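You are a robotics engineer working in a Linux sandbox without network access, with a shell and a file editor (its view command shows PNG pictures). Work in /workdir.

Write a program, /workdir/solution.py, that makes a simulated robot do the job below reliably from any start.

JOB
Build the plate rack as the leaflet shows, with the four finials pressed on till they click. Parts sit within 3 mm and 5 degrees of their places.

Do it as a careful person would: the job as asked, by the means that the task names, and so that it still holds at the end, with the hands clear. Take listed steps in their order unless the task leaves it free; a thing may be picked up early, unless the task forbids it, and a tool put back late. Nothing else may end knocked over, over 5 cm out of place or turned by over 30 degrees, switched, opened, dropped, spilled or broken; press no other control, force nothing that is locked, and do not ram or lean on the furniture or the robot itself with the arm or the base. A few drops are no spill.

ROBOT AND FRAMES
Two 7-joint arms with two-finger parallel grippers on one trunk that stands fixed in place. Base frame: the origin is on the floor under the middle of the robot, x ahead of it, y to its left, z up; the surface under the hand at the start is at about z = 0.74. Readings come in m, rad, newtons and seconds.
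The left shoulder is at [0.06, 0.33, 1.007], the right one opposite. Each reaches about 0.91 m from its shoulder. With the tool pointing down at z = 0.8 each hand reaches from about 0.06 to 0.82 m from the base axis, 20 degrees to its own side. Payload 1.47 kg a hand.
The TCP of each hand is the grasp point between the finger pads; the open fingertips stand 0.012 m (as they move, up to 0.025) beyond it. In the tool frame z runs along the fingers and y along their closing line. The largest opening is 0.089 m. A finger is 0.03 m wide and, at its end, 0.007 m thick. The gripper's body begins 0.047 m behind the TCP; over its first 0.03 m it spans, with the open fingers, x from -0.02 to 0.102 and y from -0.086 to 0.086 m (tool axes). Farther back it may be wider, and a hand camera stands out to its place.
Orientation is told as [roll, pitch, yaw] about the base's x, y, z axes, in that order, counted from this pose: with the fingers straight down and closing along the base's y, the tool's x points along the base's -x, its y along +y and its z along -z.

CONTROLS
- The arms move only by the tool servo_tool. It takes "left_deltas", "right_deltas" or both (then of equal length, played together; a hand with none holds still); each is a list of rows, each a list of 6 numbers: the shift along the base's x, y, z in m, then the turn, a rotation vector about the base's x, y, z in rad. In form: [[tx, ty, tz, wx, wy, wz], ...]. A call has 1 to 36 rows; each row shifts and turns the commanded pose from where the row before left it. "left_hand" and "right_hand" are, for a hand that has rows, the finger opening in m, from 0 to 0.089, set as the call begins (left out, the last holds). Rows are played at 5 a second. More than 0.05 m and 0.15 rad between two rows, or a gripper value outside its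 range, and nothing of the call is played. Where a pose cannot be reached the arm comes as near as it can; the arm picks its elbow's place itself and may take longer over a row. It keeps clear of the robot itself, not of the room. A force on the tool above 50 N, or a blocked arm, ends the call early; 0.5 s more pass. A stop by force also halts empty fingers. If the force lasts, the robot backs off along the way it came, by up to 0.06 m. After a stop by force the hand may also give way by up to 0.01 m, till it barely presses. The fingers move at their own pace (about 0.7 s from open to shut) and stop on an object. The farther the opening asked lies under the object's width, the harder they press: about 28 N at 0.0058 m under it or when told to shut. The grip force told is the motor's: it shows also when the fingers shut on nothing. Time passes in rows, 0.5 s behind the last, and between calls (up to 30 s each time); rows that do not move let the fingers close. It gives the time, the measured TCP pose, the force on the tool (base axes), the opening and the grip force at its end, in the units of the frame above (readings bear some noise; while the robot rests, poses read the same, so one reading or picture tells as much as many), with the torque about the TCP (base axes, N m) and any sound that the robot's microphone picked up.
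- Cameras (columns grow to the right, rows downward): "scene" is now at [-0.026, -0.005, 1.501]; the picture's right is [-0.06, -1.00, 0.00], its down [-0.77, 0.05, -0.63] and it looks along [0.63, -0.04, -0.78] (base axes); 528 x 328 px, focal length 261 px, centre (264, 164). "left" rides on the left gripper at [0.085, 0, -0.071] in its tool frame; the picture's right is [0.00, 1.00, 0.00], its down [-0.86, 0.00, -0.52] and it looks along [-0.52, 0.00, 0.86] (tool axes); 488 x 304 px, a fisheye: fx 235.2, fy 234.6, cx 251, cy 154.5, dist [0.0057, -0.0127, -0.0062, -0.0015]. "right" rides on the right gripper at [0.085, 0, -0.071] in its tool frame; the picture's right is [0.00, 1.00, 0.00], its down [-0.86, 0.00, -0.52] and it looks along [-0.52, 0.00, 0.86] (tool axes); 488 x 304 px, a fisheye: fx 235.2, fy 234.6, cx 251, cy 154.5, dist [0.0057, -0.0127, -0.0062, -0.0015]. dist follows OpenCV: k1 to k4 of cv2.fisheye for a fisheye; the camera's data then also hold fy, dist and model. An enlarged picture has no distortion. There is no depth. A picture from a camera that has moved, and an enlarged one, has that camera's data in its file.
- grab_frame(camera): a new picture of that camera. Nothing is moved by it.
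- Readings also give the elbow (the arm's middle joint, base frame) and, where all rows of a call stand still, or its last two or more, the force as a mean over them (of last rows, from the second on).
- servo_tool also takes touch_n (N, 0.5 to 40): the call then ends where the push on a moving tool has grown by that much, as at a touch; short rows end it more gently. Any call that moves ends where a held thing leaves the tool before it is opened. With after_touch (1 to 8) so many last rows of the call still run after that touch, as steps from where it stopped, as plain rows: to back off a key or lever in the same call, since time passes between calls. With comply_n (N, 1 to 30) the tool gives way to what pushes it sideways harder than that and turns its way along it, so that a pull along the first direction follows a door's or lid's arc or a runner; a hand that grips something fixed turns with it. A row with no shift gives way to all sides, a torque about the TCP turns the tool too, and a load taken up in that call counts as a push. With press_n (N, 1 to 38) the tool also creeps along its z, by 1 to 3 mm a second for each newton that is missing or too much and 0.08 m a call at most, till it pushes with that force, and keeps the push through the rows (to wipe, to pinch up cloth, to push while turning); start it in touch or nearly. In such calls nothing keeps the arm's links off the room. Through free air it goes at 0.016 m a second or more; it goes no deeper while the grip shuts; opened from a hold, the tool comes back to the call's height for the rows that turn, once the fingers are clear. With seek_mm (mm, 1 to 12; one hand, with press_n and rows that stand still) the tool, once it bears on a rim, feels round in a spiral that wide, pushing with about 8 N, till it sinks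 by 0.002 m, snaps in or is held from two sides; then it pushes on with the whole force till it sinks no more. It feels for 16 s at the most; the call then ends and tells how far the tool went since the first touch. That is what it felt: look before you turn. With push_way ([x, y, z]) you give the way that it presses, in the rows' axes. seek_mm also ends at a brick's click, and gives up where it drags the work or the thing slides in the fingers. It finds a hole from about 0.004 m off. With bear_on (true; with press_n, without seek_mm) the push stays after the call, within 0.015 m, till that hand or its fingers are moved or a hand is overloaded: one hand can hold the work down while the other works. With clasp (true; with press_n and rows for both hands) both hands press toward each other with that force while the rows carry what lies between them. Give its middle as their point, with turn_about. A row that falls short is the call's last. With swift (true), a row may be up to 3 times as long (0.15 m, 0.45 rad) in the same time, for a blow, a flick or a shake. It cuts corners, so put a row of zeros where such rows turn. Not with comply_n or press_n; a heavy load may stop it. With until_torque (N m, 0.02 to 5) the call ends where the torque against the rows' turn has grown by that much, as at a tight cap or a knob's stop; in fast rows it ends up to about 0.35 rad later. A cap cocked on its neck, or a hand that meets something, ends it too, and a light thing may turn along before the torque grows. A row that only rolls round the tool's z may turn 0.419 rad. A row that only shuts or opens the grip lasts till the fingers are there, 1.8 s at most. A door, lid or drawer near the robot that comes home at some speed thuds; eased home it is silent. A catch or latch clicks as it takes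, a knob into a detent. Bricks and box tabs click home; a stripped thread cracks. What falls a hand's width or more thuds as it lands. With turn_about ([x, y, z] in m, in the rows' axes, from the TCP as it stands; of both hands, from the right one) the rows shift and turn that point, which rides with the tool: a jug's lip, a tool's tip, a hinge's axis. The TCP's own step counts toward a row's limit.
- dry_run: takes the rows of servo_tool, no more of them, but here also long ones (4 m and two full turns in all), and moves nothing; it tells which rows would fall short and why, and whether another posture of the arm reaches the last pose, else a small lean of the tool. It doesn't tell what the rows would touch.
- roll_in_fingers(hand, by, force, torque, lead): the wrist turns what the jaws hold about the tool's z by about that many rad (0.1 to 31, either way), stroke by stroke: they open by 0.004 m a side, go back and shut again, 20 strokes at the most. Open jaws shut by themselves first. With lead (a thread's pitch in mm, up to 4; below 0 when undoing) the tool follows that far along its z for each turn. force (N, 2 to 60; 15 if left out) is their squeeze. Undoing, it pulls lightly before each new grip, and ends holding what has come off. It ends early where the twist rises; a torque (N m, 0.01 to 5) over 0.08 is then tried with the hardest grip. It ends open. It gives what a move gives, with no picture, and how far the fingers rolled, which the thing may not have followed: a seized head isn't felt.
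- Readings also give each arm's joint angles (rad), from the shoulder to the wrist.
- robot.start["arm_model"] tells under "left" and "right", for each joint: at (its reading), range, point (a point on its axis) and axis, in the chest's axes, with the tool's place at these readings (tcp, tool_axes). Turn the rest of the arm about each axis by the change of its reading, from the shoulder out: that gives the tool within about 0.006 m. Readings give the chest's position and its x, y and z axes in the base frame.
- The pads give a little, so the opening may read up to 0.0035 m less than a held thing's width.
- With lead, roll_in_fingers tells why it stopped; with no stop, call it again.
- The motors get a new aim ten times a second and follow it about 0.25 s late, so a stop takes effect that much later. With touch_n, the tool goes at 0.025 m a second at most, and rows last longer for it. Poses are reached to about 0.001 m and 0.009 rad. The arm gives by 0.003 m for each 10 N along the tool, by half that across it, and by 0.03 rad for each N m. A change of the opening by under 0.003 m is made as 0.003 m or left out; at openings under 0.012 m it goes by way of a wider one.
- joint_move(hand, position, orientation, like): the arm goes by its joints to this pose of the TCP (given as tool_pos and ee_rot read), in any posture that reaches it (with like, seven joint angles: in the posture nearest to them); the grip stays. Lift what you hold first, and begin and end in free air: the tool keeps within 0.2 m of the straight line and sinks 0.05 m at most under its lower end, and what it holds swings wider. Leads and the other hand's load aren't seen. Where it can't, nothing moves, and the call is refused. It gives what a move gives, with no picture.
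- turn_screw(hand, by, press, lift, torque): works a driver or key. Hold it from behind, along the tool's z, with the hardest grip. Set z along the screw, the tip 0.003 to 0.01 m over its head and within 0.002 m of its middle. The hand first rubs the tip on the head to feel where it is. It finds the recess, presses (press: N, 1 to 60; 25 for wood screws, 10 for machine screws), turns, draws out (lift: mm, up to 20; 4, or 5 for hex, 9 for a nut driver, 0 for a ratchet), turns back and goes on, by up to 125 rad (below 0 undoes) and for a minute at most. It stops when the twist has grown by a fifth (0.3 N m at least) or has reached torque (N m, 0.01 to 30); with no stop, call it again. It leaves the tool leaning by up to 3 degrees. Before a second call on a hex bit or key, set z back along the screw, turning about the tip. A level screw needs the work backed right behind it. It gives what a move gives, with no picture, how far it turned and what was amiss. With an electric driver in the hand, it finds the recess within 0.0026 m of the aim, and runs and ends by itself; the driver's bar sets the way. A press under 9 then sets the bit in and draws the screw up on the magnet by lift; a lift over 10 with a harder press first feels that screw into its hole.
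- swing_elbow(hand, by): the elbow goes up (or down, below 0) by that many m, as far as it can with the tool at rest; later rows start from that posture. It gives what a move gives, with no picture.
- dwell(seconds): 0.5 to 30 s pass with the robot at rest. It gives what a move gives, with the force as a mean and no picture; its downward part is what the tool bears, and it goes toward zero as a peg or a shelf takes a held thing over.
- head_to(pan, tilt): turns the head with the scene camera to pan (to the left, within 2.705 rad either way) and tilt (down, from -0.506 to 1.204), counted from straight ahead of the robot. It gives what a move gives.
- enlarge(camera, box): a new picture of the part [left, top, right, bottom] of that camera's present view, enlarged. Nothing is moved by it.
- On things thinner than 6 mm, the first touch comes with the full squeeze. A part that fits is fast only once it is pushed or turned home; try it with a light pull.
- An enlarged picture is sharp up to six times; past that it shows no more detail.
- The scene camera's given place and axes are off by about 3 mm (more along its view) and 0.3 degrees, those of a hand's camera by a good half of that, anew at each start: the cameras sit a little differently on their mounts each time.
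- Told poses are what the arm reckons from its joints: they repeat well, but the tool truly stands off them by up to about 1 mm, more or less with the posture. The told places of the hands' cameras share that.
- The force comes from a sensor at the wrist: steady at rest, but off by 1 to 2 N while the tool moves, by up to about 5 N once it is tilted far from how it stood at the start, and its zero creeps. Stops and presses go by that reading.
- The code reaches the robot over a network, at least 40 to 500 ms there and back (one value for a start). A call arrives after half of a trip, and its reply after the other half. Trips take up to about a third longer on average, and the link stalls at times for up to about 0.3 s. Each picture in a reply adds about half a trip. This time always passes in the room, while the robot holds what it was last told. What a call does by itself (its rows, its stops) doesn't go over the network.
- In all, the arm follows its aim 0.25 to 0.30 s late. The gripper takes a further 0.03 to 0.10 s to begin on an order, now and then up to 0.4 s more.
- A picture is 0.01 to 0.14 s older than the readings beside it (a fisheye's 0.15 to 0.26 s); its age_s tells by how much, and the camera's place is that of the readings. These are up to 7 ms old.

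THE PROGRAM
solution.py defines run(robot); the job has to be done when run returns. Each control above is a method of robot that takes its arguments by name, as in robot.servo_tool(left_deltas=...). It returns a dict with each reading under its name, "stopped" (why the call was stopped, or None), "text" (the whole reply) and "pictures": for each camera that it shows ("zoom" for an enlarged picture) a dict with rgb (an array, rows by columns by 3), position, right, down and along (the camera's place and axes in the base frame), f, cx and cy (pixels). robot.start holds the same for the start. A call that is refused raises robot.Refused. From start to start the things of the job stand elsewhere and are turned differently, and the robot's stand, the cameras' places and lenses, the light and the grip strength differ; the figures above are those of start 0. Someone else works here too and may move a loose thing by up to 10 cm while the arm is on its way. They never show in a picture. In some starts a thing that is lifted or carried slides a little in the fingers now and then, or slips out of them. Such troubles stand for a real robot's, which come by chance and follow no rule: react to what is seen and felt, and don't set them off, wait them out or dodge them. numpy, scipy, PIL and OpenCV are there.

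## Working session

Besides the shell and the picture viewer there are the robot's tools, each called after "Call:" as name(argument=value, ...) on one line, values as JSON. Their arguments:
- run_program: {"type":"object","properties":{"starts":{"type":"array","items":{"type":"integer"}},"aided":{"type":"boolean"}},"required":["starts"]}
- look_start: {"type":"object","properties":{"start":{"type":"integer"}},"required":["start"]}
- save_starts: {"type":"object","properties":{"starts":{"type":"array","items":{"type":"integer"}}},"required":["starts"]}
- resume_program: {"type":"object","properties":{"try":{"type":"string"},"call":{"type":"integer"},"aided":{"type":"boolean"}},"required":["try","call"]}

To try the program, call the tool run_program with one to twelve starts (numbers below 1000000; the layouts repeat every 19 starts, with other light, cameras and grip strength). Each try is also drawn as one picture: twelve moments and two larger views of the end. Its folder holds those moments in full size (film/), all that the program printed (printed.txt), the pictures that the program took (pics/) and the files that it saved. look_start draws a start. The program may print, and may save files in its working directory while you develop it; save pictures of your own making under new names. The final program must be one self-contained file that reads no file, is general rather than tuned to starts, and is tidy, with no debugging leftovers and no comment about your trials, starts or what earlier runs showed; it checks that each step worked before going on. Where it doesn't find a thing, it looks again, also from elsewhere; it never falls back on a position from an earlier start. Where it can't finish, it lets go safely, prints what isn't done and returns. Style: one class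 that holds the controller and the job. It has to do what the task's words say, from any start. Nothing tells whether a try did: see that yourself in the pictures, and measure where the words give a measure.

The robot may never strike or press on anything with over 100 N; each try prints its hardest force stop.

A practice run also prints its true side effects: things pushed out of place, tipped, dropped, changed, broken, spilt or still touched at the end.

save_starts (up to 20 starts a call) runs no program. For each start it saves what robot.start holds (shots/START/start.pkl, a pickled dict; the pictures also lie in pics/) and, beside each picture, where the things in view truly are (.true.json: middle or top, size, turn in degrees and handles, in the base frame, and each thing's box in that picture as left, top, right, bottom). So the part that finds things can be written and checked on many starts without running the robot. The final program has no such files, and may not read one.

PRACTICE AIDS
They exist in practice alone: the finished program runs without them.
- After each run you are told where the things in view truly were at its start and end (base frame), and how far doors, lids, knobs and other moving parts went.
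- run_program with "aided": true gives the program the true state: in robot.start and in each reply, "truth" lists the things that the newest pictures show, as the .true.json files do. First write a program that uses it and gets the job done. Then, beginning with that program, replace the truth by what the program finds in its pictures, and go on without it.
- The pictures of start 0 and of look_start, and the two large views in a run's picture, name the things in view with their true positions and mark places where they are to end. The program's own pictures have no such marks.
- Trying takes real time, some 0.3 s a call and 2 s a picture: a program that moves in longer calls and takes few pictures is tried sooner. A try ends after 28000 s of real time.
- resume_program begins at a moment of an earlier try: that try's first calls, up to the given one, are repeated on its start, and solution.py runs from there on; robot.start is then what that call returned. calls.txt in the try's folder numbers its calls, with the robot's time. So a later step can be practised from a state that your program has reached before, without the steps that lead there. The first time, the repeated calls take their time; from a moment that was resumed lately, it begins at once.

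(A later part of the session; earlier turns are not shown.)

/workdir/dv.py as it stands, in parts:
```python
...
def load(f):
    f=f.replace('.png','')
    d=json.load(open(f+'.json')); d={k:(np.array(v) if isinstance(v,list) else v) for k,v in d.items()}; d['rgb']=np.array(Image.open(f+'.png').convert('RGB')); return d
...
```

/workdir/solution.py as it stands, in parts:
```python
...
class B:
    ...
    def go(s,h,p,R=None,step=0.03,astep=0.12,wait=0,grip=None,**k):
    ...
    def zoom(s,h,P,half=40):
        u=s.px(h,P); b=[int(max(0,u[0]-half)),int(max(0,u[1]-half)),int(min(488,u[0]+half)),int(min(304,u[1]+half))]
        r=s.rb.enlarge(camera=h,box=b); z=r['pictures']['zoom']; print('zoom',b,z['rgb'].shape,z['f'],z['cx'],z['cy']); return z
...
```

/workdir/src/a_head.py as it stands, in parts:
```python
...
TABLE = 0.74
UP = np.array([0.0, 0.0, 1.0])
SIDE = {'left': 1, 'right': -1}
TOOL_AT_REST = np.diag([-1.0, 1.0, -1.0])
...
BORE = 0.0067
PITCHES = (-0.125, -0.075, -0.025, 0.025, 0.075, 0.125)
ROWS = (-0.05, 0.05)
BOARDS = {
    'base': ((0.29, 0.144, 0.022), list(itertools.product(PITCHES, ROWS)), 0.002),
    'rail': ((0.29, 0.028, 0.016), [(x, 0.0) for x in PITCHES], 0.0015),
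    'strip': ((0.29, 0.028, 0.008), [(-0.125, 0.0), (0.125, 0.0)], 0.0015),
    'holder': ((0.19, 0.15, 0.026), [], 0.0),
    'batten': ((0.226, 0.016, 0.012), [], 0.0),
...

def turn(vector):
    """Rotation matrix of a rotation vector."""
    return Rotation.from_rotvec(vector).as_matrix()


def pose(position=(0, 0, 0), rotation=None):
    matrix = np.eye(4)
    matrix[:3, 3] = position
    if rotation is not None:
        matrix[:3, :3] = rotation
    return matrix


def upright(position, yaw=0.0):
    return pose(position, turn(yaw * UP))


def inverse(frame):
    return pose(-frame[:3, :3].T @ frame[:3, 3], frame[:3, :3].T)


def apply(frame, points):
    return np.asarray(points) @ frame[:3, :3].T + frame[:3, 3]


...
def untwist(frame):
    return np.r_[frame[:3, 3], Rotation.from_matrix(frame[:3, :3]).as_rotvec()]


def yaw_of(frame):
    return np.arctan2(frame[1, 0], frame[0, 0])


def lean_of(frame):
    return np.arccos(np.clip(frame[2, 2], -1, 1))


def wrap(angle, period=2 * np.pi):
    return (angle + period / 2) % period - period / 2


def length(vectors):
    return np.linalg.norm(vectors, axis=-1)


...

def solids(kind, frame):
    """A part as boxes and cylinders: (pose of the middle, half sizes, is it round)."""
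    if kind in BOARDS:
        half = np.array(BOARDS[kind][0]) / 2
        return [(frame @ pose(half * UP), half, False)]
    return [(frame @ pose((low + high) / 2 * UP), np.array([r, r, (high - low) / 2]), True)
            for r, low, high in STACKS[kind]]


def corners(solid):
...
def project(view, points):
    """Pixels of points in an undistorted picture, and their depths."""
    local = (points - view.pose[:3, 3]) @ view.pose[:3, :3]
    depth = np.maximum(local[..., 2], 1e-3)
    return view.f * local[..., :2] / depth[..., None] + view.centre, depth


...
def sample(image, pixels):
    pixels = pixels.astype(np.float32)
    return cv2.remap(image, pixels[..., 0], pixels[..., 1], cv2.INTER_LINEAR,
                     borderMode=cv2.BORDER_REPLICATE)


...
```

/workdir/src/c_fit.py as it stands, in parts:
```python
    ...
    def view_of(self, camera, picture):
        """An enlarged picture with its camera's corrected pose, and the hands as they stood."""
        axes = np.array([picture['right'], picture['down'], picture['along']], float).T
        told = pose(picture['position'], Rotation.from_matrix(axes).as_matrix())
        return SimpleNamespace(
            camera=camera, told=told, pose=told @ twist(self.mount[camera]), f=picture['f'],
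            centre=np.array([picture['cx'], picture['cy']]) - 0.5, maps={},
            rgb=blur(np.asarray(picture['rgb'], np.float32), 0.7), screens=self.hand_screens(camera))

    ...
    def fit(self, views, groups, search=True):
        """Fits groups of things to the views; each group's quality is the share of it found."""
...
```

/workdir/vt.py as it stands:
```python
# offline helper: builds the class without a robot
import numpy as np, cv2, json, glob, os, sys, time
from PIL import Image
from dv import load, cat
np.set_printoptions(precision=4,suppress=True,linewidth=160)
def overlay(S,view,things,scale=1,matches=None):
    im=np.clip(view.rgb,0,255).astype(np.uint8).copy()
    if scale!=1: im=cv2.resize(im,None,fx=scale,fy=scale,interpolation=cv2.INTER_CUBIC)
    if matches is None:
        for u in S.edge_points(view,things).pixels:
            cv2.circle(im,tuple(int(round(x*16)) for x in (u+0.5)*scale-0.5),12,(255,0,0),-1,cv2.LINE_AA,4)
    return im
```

View /workdir/m.png

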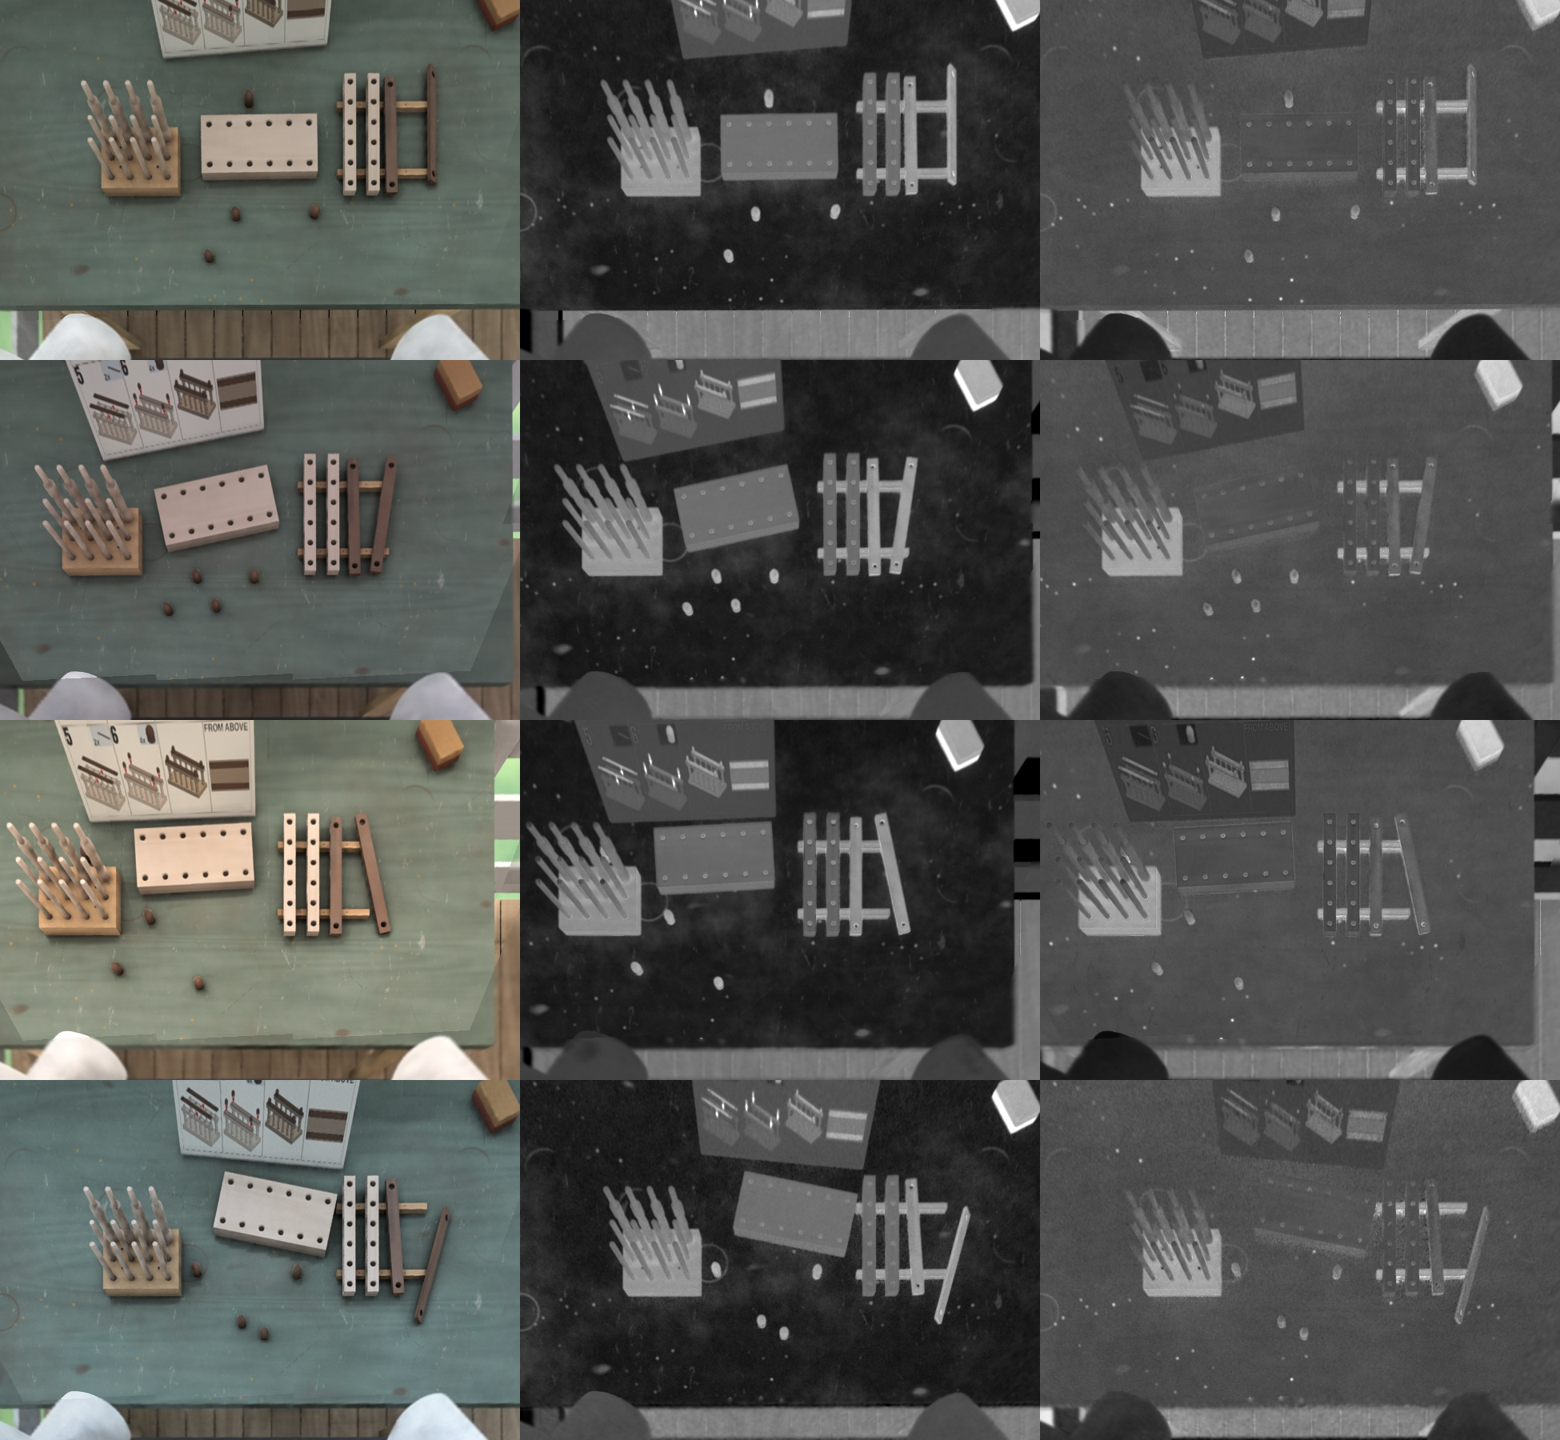

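```bash
cd /workdir
python3 - <<'EOF'
s=open('/workdir/src/a_head.py').read()
s=s.replace('''

def turn(vector):''','''WIDTH = {'post': 0.0127, 'dowel': 0.0127, 'finial': 0.0246, 'rail': 0.028, 'strip': 0.028}

# Where each part belongs, in the base's frame, in the leaflet's order.
SLOTS = {
    'post': [(x, y, 0.008) for x in (-0.125, 0.125) for y in ROWS],
    'rail': [(0.0, y, 0.108) for y in ROWS],
    'dowel': [(x, y, 0.008) for x in PITCHES[1:-1] for y in ROWS],
    'strip': [(0.0, y, 0.124) for y in ROWS],
    'finial': [(x, y, 0.132) for x in (-0.125, 0.125) for y in ROWS],
}
# Where the pegs wait, in the holder's frame.
POCKETS = [(kind, (x, y, z)) for kind, y, z in
           (('dowel', -0.048, 0.006), ('dowel', 0.0, 0.006), ('post', 0.048, 0.012))
           for x in (0.069, 0.023, -0.023, -0.069)]

# How far a camera may sit from its told place (shift, turn): as mounted, and once measured.
MOUNT_DOUBT = {'scene': np.array([3, 3, 6, 5, 5, 5]) / 1000,
               'left': np.array([2, 2, 3, 3, 3, 3]) / 1000,
               'right': np.array([2, 2, 3, 3, 3, 3]) / 1000}
MOUNT_PLAY = {camera: np.array([0.6, 0.6, 0.6, 1, 1, 1]) / 1000 for camera in MOUNT_DOUBT}
FIXED = 1e-5

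# The map of the table: rows along x, columns along y.
CELL = 0.002
MAP_X, MAP_Y = np.arange(0.15, 1.1, CELL), np.arange(-0.8, 0.8, CELL)


def turn(vector):''',1)
s=s.replace('''def solids(kind, frame):''','''def raised(frame, height):
    return pose(height * UP) @ frame


def thing_at(kind, frame, state='loose'):
    return SimpleNamespace(kind=kind, pose=frame, state=state)


def tool_axes(heading, tilt=0.0):
    """Fingers down and leaning by tilt toward the heading, on whose side the camera rides."""
    return turn(heading * UP) @ turn([0, -tilt, 0]) @ np.diag([1.0, -1.0, -1.0])


def heading_of(tool):
    return np.arctan2(tool[0, 1], -tool[1, 1])


def between(start, goal, pace):
    """Tool poses from start to goal, turning the way that keeps the wrist within its range."""
    headings = heading_of(start), heading_of(goal)
    first, last = (turn(-h * UP) @ end[:3, :3] for h, end in zip(headings, (start, goal)))
    tilt = Rotation.from_matrix(last @ first.T).as_rotvec()
    swing, shift = headings[1] - headings[0], goal[:3, 3] - start[:3, 3]
    count = int(np.ceil(max(length(shift) / pace, (abs(swing) + length(tilt)) / 0.13, 1)))
    return [pose(start[:3, 3] + share * shift,
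                 turn((headings[0] + share * swing) * UP) @ turn(share * tilt) @ first)
            for share in np.arange(1, count + 1) / count]


def fingertip(opening):
    """How far the fingertips stand beyond the grasp point."""
    return np.interp(opening, (0, 0.013, 0.028, 0.04, 0.06, 0.089),
                     (0.0243, 0.0252, 0.0252, 0.0243, 0.0212, 0.0122))


def hand_solids(tool, opening):
    """The two fingertips, the two fingers behind them, then the gripper's body and camera."""
    tip, gap = fingertip(opening), opening / 2
    spans = [((-0.015, 0.015), (s * gap, s * (gap + 0.007)), (tip - 0.027, tip)) for s in (1, -1)]
    spans += [((-0.016, 0.016), (s * gap, s * (gap + 0.02)), (-0.047, tip - 0.027)) for s in (1, -1)]
    side = max(0.06, gap + 0.042)
    spans += [((-0.02, 0.02), (-side, side), (-0.077, -0.04)),
              ((0.02, 0.102), (-0.03, 0.03), (-0.1, -0.047)),
              ((-0.042, 0.045), (-0.06, 0.06), (-0.25, -0.077))]
    return [(tool @ pose(np.mean(span, 1)), np.ptp(span, axis=1) / 2, False) for span in spans]


def skin(solid, step):
    """Points all over a solid's surface."""
    frame, half, is_round = solid
    axes = [np.linspace(-h, h, 2 + int(2 * h / step)) for h in half]
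    if is_round:
        return apply(frame, [(half[0] * np.cos(a), half[0] * np.sin(a), z)
                             for a in np.arange(8) * np.pi / 4 for z in axes[2]])
    grid = np.stack(np.meshgrid(*axes), -1).reshape(-1, 3)
    return apply(frame, grid[(abs(grid) > half - 1e-9).any(1)])


def solids(kind, frame):''',1)
open('/workdir/src/a_head.py','w').write(s)
EOF
cat > src/b_ctrl.py <<'EOF'


class RackBuilder:
    """Drives both arms and the cameras, keeps a model of the table, and does the job."""

    def __init__(self, robot):
        self.robot = robot
        self.now = dict(robot.start)
        self.lens = dict(robot.start['pictures'])
        self.aim = {hand: self.tool(hand) for hand in SIDE}
        self.eye = {hand: inverse(self.tool(hand)) @ self.told_pose(self.lens[hand]) for hand in SIDE}
        self.mount = {camera: np.zeros(6) for camera in MOUNT_DOUBT}
        self.palette = {}
        self.random = np.random.default_rng(0)
        self.table = TABLE
        self.table_edge = 0.0
        self.bare = None
        self.things = []
        self.base = None
        self.held = None
        self.working = None

    # ------------------------------------------------------------------ moving

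    def call(self, control, **arguments):
        reply = getattr(self.robot, control)(**arguments)
        self.now.update(reply)
        return reply

    def tool(self, hand):
        """The measured pose of a hand's grasp point."""
        axes = Rotation.from_euler('xyz', self.now[hand + '_ee_rot']).as_matrix() @ TOOL_AT_REST
        return pose(self.now[hand + '_tool_pos'], axes)

    def opening(self, hand):
        return self.now[hand + '_opening']

    def force(self, hand):
        return np.array(self.now[hand + '_ft_force'])

    def move(self, hand, *legs, grip=None, rest=0, **options):
        """Plays legs of (goal, step length). Returns why it stopped early, if it did."""
        path = [self.aim[hand]]
        for goal, pace in legs:
            path += between(path[-1], goal, pace)
        path += [path[-1]] * rest
        if grip is not None:
            options[hand + '_hand'] = float(grip)
        for first in range(0, len(path) - 1, 36):
            poses = path[first:first + 37]
            rows = [[*(b[:3, 3] - a[:3, 3]), *untwist(pose((0, 0, 0), b[:3, :3] @ a[:3, :3].T))[3:]]
                    for a, b in zip(poses, poses[1:])]
            reply = self.call('servo_tool', **{hand + '_deltas': np.array(rows).tolist()}, **options)
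            self.aim[hand] = poses[-1].copy()
            if reply['stopped']:
                self.stop_on(hand, poses)
            self.carry(hand)
            if reply['stopped']:
                return reply['stopped']
        return None

    def stop_on(self, hand, poses):
        """Takes the place where the tool was stopped on its way as the commanded pose."""
        tool = self.tool(hand)
        way = [step for a, b in zip(poses, poses[1:]) for step in between(a, b, 0.0003)]
        nearest = min(way, key=lambda step: length(untwist(inverse(tool) @ step) * (1, 1, 1, .1, .1, .1)))
        self.aim[hand] = nearest if length(nearest[:3, 3] - tool[:3, 3]) < 0.003 else tool

    def carry(self, hand):
        """Keeps a held part with its hand in the model, and notices when it is gone."""
        if self.held is None or self.held.hand != hand:
            return
        self.held.pose = self.tool(hand) @ self.held.grip
        if self.opening(hand) < WIDTH[self.held.kind] - 0.006 or 'left the tool' in str(self.now['stopped']):
            part, self.held = self.held, None
            self.forget(part)
            raise RuntimeError(f'a {part.kind} slipped out of the fingers')

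    def glide(self, hand, *goals, pace=0.04, grip=None):
        """Moves through free air, comes to rest, and checks that the tool got there."""
        for _ in range(3):
            stopped = self.move(hand, *[(goal, pace) for goal in goals], grip=grip, rest=2)
            if stopped and 'left the tool' not in stopped:
                raise RuntimeError(f'the {hand} arm was stopped: {stopped}')
            miss = untwist(inverse(goals[-1]) @ self.tool(hand))
            if length(miss[:3]) < 0.0016 and length(miss[3:]) < 0.015:
                return
            if not stopped:
                goals = goals[-1:]
            self.aim[hand] = self.tool(hand)
        raise RuntimeError(f'the {hand} hand did not reach its place')

    def feel(self, hand, *legs, force=4.0):
        """Moves until the tool is pushed back with that force. Returns the way still to go."""
        self.move(hand, *legs, touch_n=force)
        return length(legs[-1][0][:3, 3] - self.tool(hand)[:3, 3])

    def set_grip(self, hand, opening):
        self.move(hand, grip=opening, rest=1)
        if opening > 0 and abs(self.opening(hand) - opening) > 0.003:
            self.move(hand, rest=3)

    def let_go(self, hand, opening):
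        part, self.held = self.held, None
        part.state = 'loose'
        self.set_grip(hand, opening)

    @staticmethod
    def rest_pose(hand):
        return pose((0.25, 0.56 * SIDE[hand], 1.05), tool_axes(0.5 * SIDE[hand]))

    def unfold(self):
        """Brings both arms to the sides, elbows up and cameras outward, and looks at the table."""
        for hand in ('right', 'left'):
            rest = self.rest_pose(hand)
            angles = Rotation.from_matrix(rest[:3, :3] @ TOOL_AT_REST).as_euler('xyz')
            self.call('joint_move', hand=hand, position=rest[:3, 3].tolist(),
                      orientation=angles.tolist(), like=[-0.9, -0.6, 0.0, 2.35, 0.0, 1.4, -0.4])
            self.aim[hand] = self.tool(hand)
        self.call('head_to', pan=0.0, tilt=0.87)
        self.call('dwell', seconds=0.5)

    def use(self, hand):
        """Gives the table to one hand (or to none): the other one goes to its side."""
        if self.working not in (None, hand):
            self.travel(self.working, self.rest_pose(self.working))
        self.working = hand

    # ------------------------------------------------------------------ taking pictures

    @staticmethod
    def told_pose(picture):
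        axes = np.array([picture['right'], picture['down'], picture['along']], float).T
        return pose(picture['position'], Rotation.from_matrix(axes).as_matrix())

    def hand_screens(self, camera):
        """The parts of the robot that can stand in a camera's way."""
        screens = []
        for hand in SIDE:
            tool = self.tool(hand)
            own = hand_solids(tool, self.opening(hand))
            wrist, elbow = apply(tool, (0, 0, -0.23)), np.array(self.now[hand + '_elbow'])
            axes = Rotation.align_vectors([elbow - wrist], [UP])[0].as_matrix()
            forearm = (pose((wrist + elbow) / 2, axes),
                       np.array([0.08, 0.08, length(elbow - wrist) / 2 + 0.05]), True)
            screens += own[:4] if camera == hand else own + [forearm]
        return screens

    def look(self, camera, points):
        """An enlarged picture that takes in these points."""
        lens = self.lens[camera]
        size = np.array(lens['rgb'].shape[1::-1])
        eye = self.tool(camera) @ self.eye[camera] if camera in SIDE else self.told_pose(lens)
        local = apply(inverse(eye), points)
        off_axis = length(local[:, :2]) + 1e-9
        if camera in SIDE:
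            scale, shape = np.arctan2(off_axis, local[:, 2]) / off_axis, np.ones(2)
        else:
            scale, shape = 1 / local[:, 2], size / size[1]
        pixels = np.clip(lens['f'] * local[:, :2] * scale[:, None] + (lens['cx'], lens['cy']), 0, size)
        half = shape * np.clip((np.ptp(pixels, axis=0) / shape).max() / 2 + 5, 32, size[1] / 2)
        middle = np.clip((pixels.min(0) + pixels.max(0)) / 2, half, size - half)
        box = np.round(np.r_[middle - half, middle + half]).astype(int).tolist()
        return self.view_of(camera, self.robot.enlarge(camera=camera, box=box)['pictures']['zoom'])

    def look_at(self, camera, things, margin=0.01):
        points = np.concatenate([corners((frame, half + margin, is_round)) for thing in things
                                 for frame, half, is_round in solids(thing.kind, thing.pose)])
        return self.look(camera, points)
EOF
python3 - <<'EOF'
s=open('/workdir/src/c_fit.py').read()
s=s.replace("""        axes = np.array([picture['right'], picture['down'], picture['along']], float).T
        told = pose(picture['position'], Rotation.from_matrix(axes).as_matrix())
""","""        told = self.told_pose(picture)
""")
open('/workdir/src/c_fit.py','w').write(s)
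EOF
cat > src/d_find.py <<'EOF'

    # ------------------------------------------------------------------ finding things

    def all_of(self, *kinds, state=None):
        return [thing for thing in self.things if thing.kind in kinds and state in (None, thing.state)]

    def forget(self, thing):
        self.things = [other for other in self.things if other is not thing]

    @staticmethod
    def tints(rgb):
        """Redness, yellowness and brightness, on a log scale."""
        logs = np.log(rgb + 6)
        return np.stack([logs[..., 0] - logs[..., 1], logs[..., 1] - logs[..., 2], logs.mean(-1)], -1)

    def top_view(self, views):
        """The views of one camera position laid onto the table, sorted into colours."""
        level = self.table + 0.02
        grid = np.stack(np.broadcast_arrays(MAP_X[:, None], MAP_Y, level), -1)
        rgb, seen = np.zeros(grid.shape, np.float32), np.zeros(grid.shape[:2], bool)
        for view in sorted(views, key=lambda view: view.f):
            pixels = project(view, grid)[0]
            inside = ((pixels > 1) & (pixels < np.array(view.rgb.shape[1::-1]) - 2)).all(-1)
            rgb[inside] = sample(view.rgb, pixels)[inside]
            seen |= inside
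        top = SimpleNamespace(views=views, eye=views[0].pose[:3, 3], level=level)
        seen &= ~self.shadow(top, views[0].screens)
        tints = self.tints(rgb)
        camera = views[0].camera
        if camera not in self.palette:
            middle = tints[seen & (abs(grid[..., 0] - 0.6) < 0.25) & (abs(grid[..., 1]) < 0.5)]
            green = middle[:, 0] < np.percentile(middle[:, 0], 10) + 0.04
            self.palette[camera] = [np.median(middle[green], 0), 0.175]
        table, wood_redness = self.palette[camera]
        red, yellow, light = np.moveaxis((tints - table) / (wood_redness, wood_redness, 1), -1, 0)
        top.seen = seen
        top.table = seen & (red < 0.35) & (abs(yellow) < 0.3)
        top.paper = seen & (red > 0.3) & (red < 0.75) & (yellow < 0) & (light > 0.1)
        top.orange = seen & (red > 1.1) & (yellow > 0.6)
        top.wood = seen & (red > 0.72) & (red < 1.35) & (yellow < 0.5) & (light > 0.1)
        top.walnut = seen & (red > 1.25) & (yellow < 0.75) & (light < 0.2)
        return top

    @staticmethod
    def along_sight(top, points, level):
        """Where the lines of sight to these points cross a level."""
        return top.eye + (points - top.eye) * ((level - top.eye[2]) / (points[..., 2:] - top.eye[2]))

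    def shadow(self, top, bodies):
        """The cells of the top view that these solids cover."""
        mask = np.zeros((len(MAP_X), len(MAP_Y)), np.uint8)
        for frame, half, is_round in bodies:
            points = corners((frame, half + 0.002, is_round))
            points[:, 2] = np.minimum(points[:, 2], top.eye[2] - 0.01)
            cells = (self.along_sight(top, points, top.level)[:, 1::-1] - (MAP_Y[0], MAP_X[0])) / CELL
            cv2.fillConvexPoly(mask, cv2.convexHull(np.round(cells).astype(np.int32)), 1)
        return mask > 0

    def unexplained(self, top, mask):
        """The part of a mask that lies over the table and that no known thing covers."""
        known = [solid for thing in self.things for solid in solids(thing.kind, thing.pose)]
        return mask & ~self.shadow(top, known) & (MAP_X[:, None] > self.table_edge + 0.01)

    def best_overlay(self, top, mask, weigh, radius, yaws, level):
        """The score and pose at which a pattern of weights covers the most of a mask."""
        steps = np.arange(-round(radius / CELL), round(radius / CELL) + 1) * CELL
        x, y = np.meshgrid(steps, steps, indexing='ij')
        best = (-1.0, None)
        for yaw in yaws:
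            weights = weigh(x * np.cos(yaw) + y * np.sin(yaw), y * np.cos(yaw) - x * np.sin(yaw))
            weights = (weights / weights[weights > 0].sum()).astype(np.float32)
            score = cv2.filter2D(mask.astype(np.float32), -1, weights, borderType=cv2.BORDER_CONSTANT)
            row, column = np.unravel_index(score.argmax(), score.shape)
            if score[row, column] > best[0]:
                spot = self.along_sight(top, np.array([MAP_X[row], MAP_Y[column], top.level]), level)
                best = (score[row, column], upright(spot, yaw))
        return best

    def find_board(self, top, kind, mask, level, yaws=np.radians(np.arange(0, 180, 3))):
        """The pose of the best match for a board whose top lies at that level, or None."""
        (long, wide, thick), holes, _ = BOARDS[kind]

        def weigh(x, y):
            outside = np.maximum(abs(x) - long / 2, abs(y) - wide / 2)
            weights = np.where(outside < 0, 1.0, -0.7 * (outside < 0.012))
            for hole_x, hole_y in holes:
                weights[np.hypot(x - hole_x, y - hole_y) < BORE] = -1
            return weights

        score, frame = self.best_overlay(top, self.unexplained(top, mask), weigh,
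                                         np.hypot(long, wide) / 2 + 0.015, yaws, level)
        return raised(frame, -thick) if score > 0.25 else None

    def adopt(self, views, guesses, sigma, need):
        """Fits each guess (a list of things) and keeps the best one if it is really there."""
        known, best = self.things, None
        for things in guesses:
            self.things = known + things
            group = self.group(things, sigma)
            self.fit(views, [group])
            if group.quality > (best.quality if best else need):
                best = group
        self.things = known + (best.things if best else [])
        return best

    def find_base(self, top):
        frame = self.find_board(top, 'base', top.wood, self.table + 0.022)
        if frame is not None:
            frame = upright(frame[:3, 3], wrap(yaw_of(frame) - np.pi / 2, np.pi) + np.pi / 2)
            found = self.adopt(top.views, [[thing_at('base', frame, 'built')]],
                               (0.004, 0.004, FIXED, FIXED, FIXED, 0.03), 0.45)
            self.base = found and found.things[0]

    def find_holder(self, top):
        """Finds the peg holder, full of pegs, and which way round it stands."""
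        frame = self.find_board(top, 'holder', top.orange, self.table + 0.013)
        if frame is not None:
            frames = [upright((*frame[:2, 3], self.table), yaw_of(frame) + flip) for flip in (0, np.pi)]
            guesses = [[thing_at('holder', frame, 'fixed')]
                       + [thing_at(kind, frame @ pose(spot), 'stored') for kind, spot in POCKETS]
                       for frame in frames]
            self.adopt(top.views, guesses, (0.008, 0.012, FIXED, FIXED, FIXED, 0.03), 0.3)

    def find_battens(self, top):
        def weigh(x, y):
            outside = np.maximum(abs(x) - 0.113, abs(abs(y) - 0.084) - 0.008)
            return np.where(outside < 0, 1.0, -0.3 * (outside < 0.02))

        score, frame = self.best_overlay(top, self.unexplained(top, top.orange), weigh, 0.17,
                                         np.radians(np.arange(0, 180, 5)), self.table + 0.01)
        if score > 0.05:
            pair = [thing_at('batten', frame @ pose((0, y, -0.01)), 'fixed') for y in (-0.084, 0.084)]
            self.adopt(top.views, [pair], (0.012, 0.003, FIXED, FIXED, FIXED, 0.01), 0.0)

    def find_leaflet(self, top):
        """The leaflet is only an obstacle: a sheet that leans back from its lower edge."""
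        def weigh(x, y):
            return np.where((abs(x) < 0.217) & (y > 0) & (y < 0.03), 1.0,
                            -1.0 * ((abs(x) < 0.25) & (abs(y) < 0.03)))

        score, frame = self.best_overlay(top, top.paper & (MAP_X[:, None] > 0.55), weigh, 0.26,
                                         np.radians(np.arange(-130, -49, 3)), self.table)
        if score > 0.2:
            self.things.append(thing_at('leaflet', frame @ pose(rotation=turn([-0.55, 0, 0])), 'fixed'))

    def find_bar(self, top, kind):
        """Finds a rail or a strip, which may lie on the battens, off them, or askew on one."""
        mask = top.wood if kind == 'rail' else top.walnut
        frame = self.find_board(top, kind, mask, self.table + 0.008 + BOARDS[kind][0][2])
        if frame is None:
            return None
        middle = pose(BOARDS[kind][0][2] / 2 * UP)
        guesses = [[thing_at(kind, frame @ middle @ pose(rotation=turn([roll, 0, 0])) @ inverse(middle))]
                   for roll in (0, -0.7, 0.7)]
        return self.adopt(top.views, guesses, (0.005, 0.003, 0.003, 0.15, 0.03, 0.025), 0.4)

    def blobs(self, top, mask, smallest, largest):
        """The patches of a mask with an area in that range, each as points on the map's level."""
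        mask = cv2.morphologyEx(self.unexplained(top, mask).astype(np.uint8), cv2.MORPH_OPEN,
                                np.ones((3, 3), np.uint8))
        count, labels, stats, _ = cv2.connectedComponentsWithStats(mask)
        for label in np.argsort(-stats[1:, cv2.CC_STAT_AREA]) + 1:
            if smallest < stats[label, cv2.CC_STAT_AREA] * CELL ** 2 < largest:
                rows, columns = np.nonzero(labels == label)
                yield np.c_[MAP_X[rows], MAP_Y[columns], np.full(len(rows), top.level)]

    def find_finials(self, top):
        for blob in self.blobs(top, top.walnut, 0.00015, 0.003):
            spot = self.along_sight(top, blob.mean(0), self.table + 0.014)
            if len(self.all_of('finial')) < 4:
                self.adopt(top.views, [[thing_at('finial', raised(pose(spot), -0.014))]],
                           (0.006, 0.006, FIXED, FIXED, FIXED, FIXED), 0.45)

    def find_missing(self, top):
        """Looks in a top view for everything that the model lacks."""
        if self.base is None:
            self.find_base(top)
        if not self.all_of('leaflet'):
            self.find_leaflet(top)
        if not self.all_of('holder'):
            self.find_holder(top)
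        for kind in ('rail', 'strip'):
            while len(self.all_of(kind)) < 2 and self.find_bar(top, kind):
                pass
        if not self.all_of('batten'):
            self.find_battens(top)
        self.find_finials(top)

    def map_table(self, top):
        """Notes the table's near edge and where it is bare."""
        table = cv2.morphologyEx(top.table.astype(np.uint8), cv2.MORPH_CLOSE, np.ones((13, 13), np.uint8))
        row = (table[:, abs(MAP_Y) < 0.15].mean(1) > 0.7).argmax()
        self.table_edge = self.along_sight(top, np.array([MAP_X[row], 0, top.level]), self.table)[0] + 0.015
        self.bare = cv2.distanceTransform(table, cv2.DIST_L2, 3) * CELL
EOF
cat > t4.py <<'EOF'
from vt import *
import pickle
exec(''.join(open(f'src/{n}.py').read() for n in ('a_head','b_ctrl','c_fit','d_find')))
def mk(k):
    S=RackBuilder(SimpleNamespace(start=pickle.load(open(f'shots/{k}/start.pkl','rb'))))
    S.hand_screens=lambda c:[]
    log=[]
    f0=S.adopt
    def adopt(views,guesses,*a):
        r=f0(views,guesses,*a); log.append(f"{guesses[0][0].kind[:3]}:{r.quality:.2f}" if r else guesses[0][0].kind[:3]+':--'); return r
    S.adopt=adopt
    vs=[S.view_of('scene',load(f)) for f in sorted(glob.glob(f'data/s{k}/*zoom.png'))]
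    top=S.top_view(vs); S.map_table(top); S.find_missing(top)
    return S,top,log
if __name__=='__main__':
  ims=[]
  for k in map(int,sys.argv[1:]):
    t=time.time(); S,top,log=mk(k)
    tr=json.load(open(glob.glob(f'shots/{k}/pics/*scene.true.json')[0]))['things']
    err=[]
    for x in tr:
        kind={'plate rack base':'base','corner post':'post','dowel':'dowel','drilled top rail':'rail','walnut cap strip':'strip'}[x['name']]
        c=[solids(t.kind,t.pose)[0][0][:3,3] for t in S.all_of(kind)]
        err.append((kind,min([length(p-x['centre']) for p in c]+[9])*1000))
    print(k,f'{time.time()-t:.0f}s edge {S.table_edge:.2f}',' '.join(log),'| err',{n:round(max(e for m,e in err if m==n)) for n in ('base','post','rail','strip')},'roll',[round(np.degrees(lean_of(t.pose))) for t in S.all_of('rail','strip')])
    d=load(f'data/s{k}/005_scene'); d['rgb']=cv2.resize(d['rgb'],None,fx=2,fy=2,interpolation=cv2.INTER_CUBIC); d['f']*=2;d['cx']*=2;d['cy']*=2
    v=S.view_of('scene',d); ims.append(overlay(S,v,[t for t in S.things if t.kind!='dowel'])[170:450,270:830])
    pickle.dump((S.things,S.table_edge,S.bare),open(f'data/s{k}/model.pkl','wb'))
  while len(ims)%3: ims.append(ims[0]*0)
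  Image.fromarray(np.vstack([np.hstack(ims[i:i+3]) for i in range(0,len(ims),3)])).save(f'o{sys.argv[1]}.png')
EOF
export OMP_NUM_THREADS=1; (python3 t4.py 0 1 2 3 4 5 6 7 8 > l1.txt 2>&1 &  python3 t4.py 9 10 11 12 13 14 15 16 17 18 > l2.txt 2>&1; wait); cat l1.txt l2.txt
```

```text
0 12s edge 0.30 bas:1.00 hol:0.91 rai:0.98 rai:0.99 str:0.98 str:0.94 bat:0.88 fin:-- fin:0.88 fin:0.76 fin:0.97 fin:0.89 | err {'base': 2, 'post': 3, 'rail': 6, 'strip': 6} roll [1, 0, 1, 34]
1 12s edge 0.31 bas:0.95 hol:0.90 rai:1.00 rai:0.99 str:0.86 str:0.87 bat:0.78 fin:-- fin:0.47 fin:-- fin:0.84 fin:0.91 fin:0.96 | err {'base': 7, 'post': 8, 'rail': 12, 'strip': 15} roll [1, 1, 1, 2]
2 11s edge 0.28 bas:1.00 hol:0.91 rai:0.99 rai:0.99 str:0.99 str:0.97 bat:0.94 fin:-- fin:0.87 fin:0.83 fin:0.78 fin:0.87 | err {'base': 2, 'post': 1, 'rail': 5, 'strip': 5} roll [1, 0, 1, 1]
3 11s edge 0.29 bas:0.97 hol:0.84 rai:1.00 rai:1.00 str:0.95 str:0.97 bat:0.96 fin:-- fin:0.83 fin:0.85 fin:0.92 fin:0.86 | err {'base': 7, 'post': 6, 'rail': 9, 'strip': 9} roll [0, 0, 2, 5]
4 12s edge 0.31 bas:1.00 hol:0.93 rai:0.95 rai:0.93 str:0.96 str:0.94 bat:0.94 fin:-- fin:-- fin:0.93 fin:0.80 fin:0.91 fin:0.90 | err {'base': 3, 'post': 3, 'rail': 8, 'strip': 10} roll [5, 1, 4, 32]
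5 12s edge 0.29 bas:1.00 hol:0.90 rai:0.99 rai:0.95 str:0.91 str:0.87 bat:0.94 fin:0.48 fin:0.76 fin:0.75 fin:0.77 | err {'base': 1, 'post': 2, 'rail': 4, 'strip': 5} roll [0, 0, 0, 0]
6 12s edge 0.29 bas:1.00 hol:0.91 rai:0.99 rai:0.91 str:0.88 str:0.98 bat:0.93 fin:0.50 fin:0.76 fin:0.90 fin:0.90 | err {'base': 5, 'post': 7, 'rail': 9, 'strip': 7} roll [1, 8, 1, 1]
7 12s edge 0.29 bas:1.00 hol:0.92 rai:1.00 rai:0.97 str:0.95 str:1.00 bat:0.92 fin:0.51 fin:0.84 fin:0.78 fin:0.93 | err {'base': 7, 'post': 5, 'rail': 8, 'strip': 10} roll [0, 0, 0, 2]
8 11s edge 0.29 bas:1.00 hol:0.92 rai:0.99 rai:0.99 str:0.99 str:0.99 bat:0.86 fin:-- fin:0.86 fin:0.87 fin:0.83 fin:0.94 | err {'base': 2, 'post': 2, 'rail': 5, 'strip': 6} roll [1, 0, 0, 1]
9 11s edge 0.35 bas:1.00 hol:0.90 rai:0.99 rai:1.00 str:0.88 str:0.99 bat:0.92 fin:0.50 fin:-- fin:0.90 fin:0.95 fin:0.98 | err {'base': 3, 'post': 4, 'rail': 5, 'strip': 5} roll [0, 3, 2, 1]
10 12s edge 0.31 bas:1.00 hol:0.89 rai:0.90 rai:0.99 str:0.99 str:0.85 bat:0.93 fin:0.47 fin:0.93 fin:0.85 fin:0.83 | err {'base': 5, 'post': 5, 'rail': 6, 'strip': 7} roll [0, 1, 4, 0]
11 12s edge 0.29 bas:0.99 hol:0.91 rai:0.94 rai:0.91 str:0.89 str:0.95 bat:0.80 fin:0.47 fin:0.83 fin:0.86 fin:0.90 | err {'base': 5, 'post': 5, 'rail': 3, 'strip': 12} roll [1, 8, 8, 4]
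12 11s edge 0.29 bas:0.99 hol:0.87 rai:1.00 rai:1.00 str:0.99 str:0.99 bat:0.95 fin:-- fin:0.89 fin:0.92 fin:0.67 fin:0.90 | err {'base': 6, 'post': 5, 'rail': 9, 'strip': 9} roll [1, 1, 2, 2]
13 12s edge 0.29 bas:1.00 hol:0.92 rai:1.00 rai:0.95 str:0.86 str:0.99 bat:0.85 fin:-- fin:0.91 fin:0.78 fin:0.74 fin:0.85 | err {'base': 6, 'post': 6, 'rail': 8, 'strip': 12} roll [1, 5, 1, 42]
14 12s edge 0.28 bas:0.99 hol:0.86 rai:0.99 rai:1.00 str:0.97 str:0.86 bat:0.93 fin:0.57 fin:0.84 fin:0.86 fin:0.95 | err {'base': 1, 'post': 2, 'rail': 7, 'strip': 4} roll [1, 0, 1, 42]
15 12s edge 0.29 bas:1.00 hol:0.90 rai:0.92 rai:0.95 str:0.98 str:0.94 bat:0.85 fin:-- fin:-- fin:0.94 fin:0.79 fin:0.97 fin:0.94 | err {'base': 4, 'post': 4, 'rail': 8, 'strip': 9} roll [8, 5, 1, 1]
16 12s edge 0.30 bas:1.00 hol:0.93 rai:0.99 rai:1.00 str:0.90 str:0.95 bat:0.88 fin:0.49 fin:0.91 fin:0.83 fin:0.65 | err {'base': 3, 'post': 3, 'rail': 6, 'strip': 4} roll [1, 1, 1, 1]
17 12s edge 0.29 bas:0.99 hol:0.88 rai:0.99 rai:1.00 str:0.98 str:0.99 bat:0.94 fin:0.46 fin:0.77 fin:0.83 fin:0.83 | err {'base': 4, 'post': 1, 'rail': 7, 'strip': 6} roll [0, 0, 2, 3]
18 11s edge 0.30 bas:1.00 hol:0.94 rai:0.88 rai:0.94 str:0.90 str:0.96 bat:0.97 fin:0.50 fin:0.84 fin:0.83 fin:0.89 | err {'base': 4, 'post': 4, 'rail': 5, 'strip': 4} roll [8, 27, 11, 3]
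```

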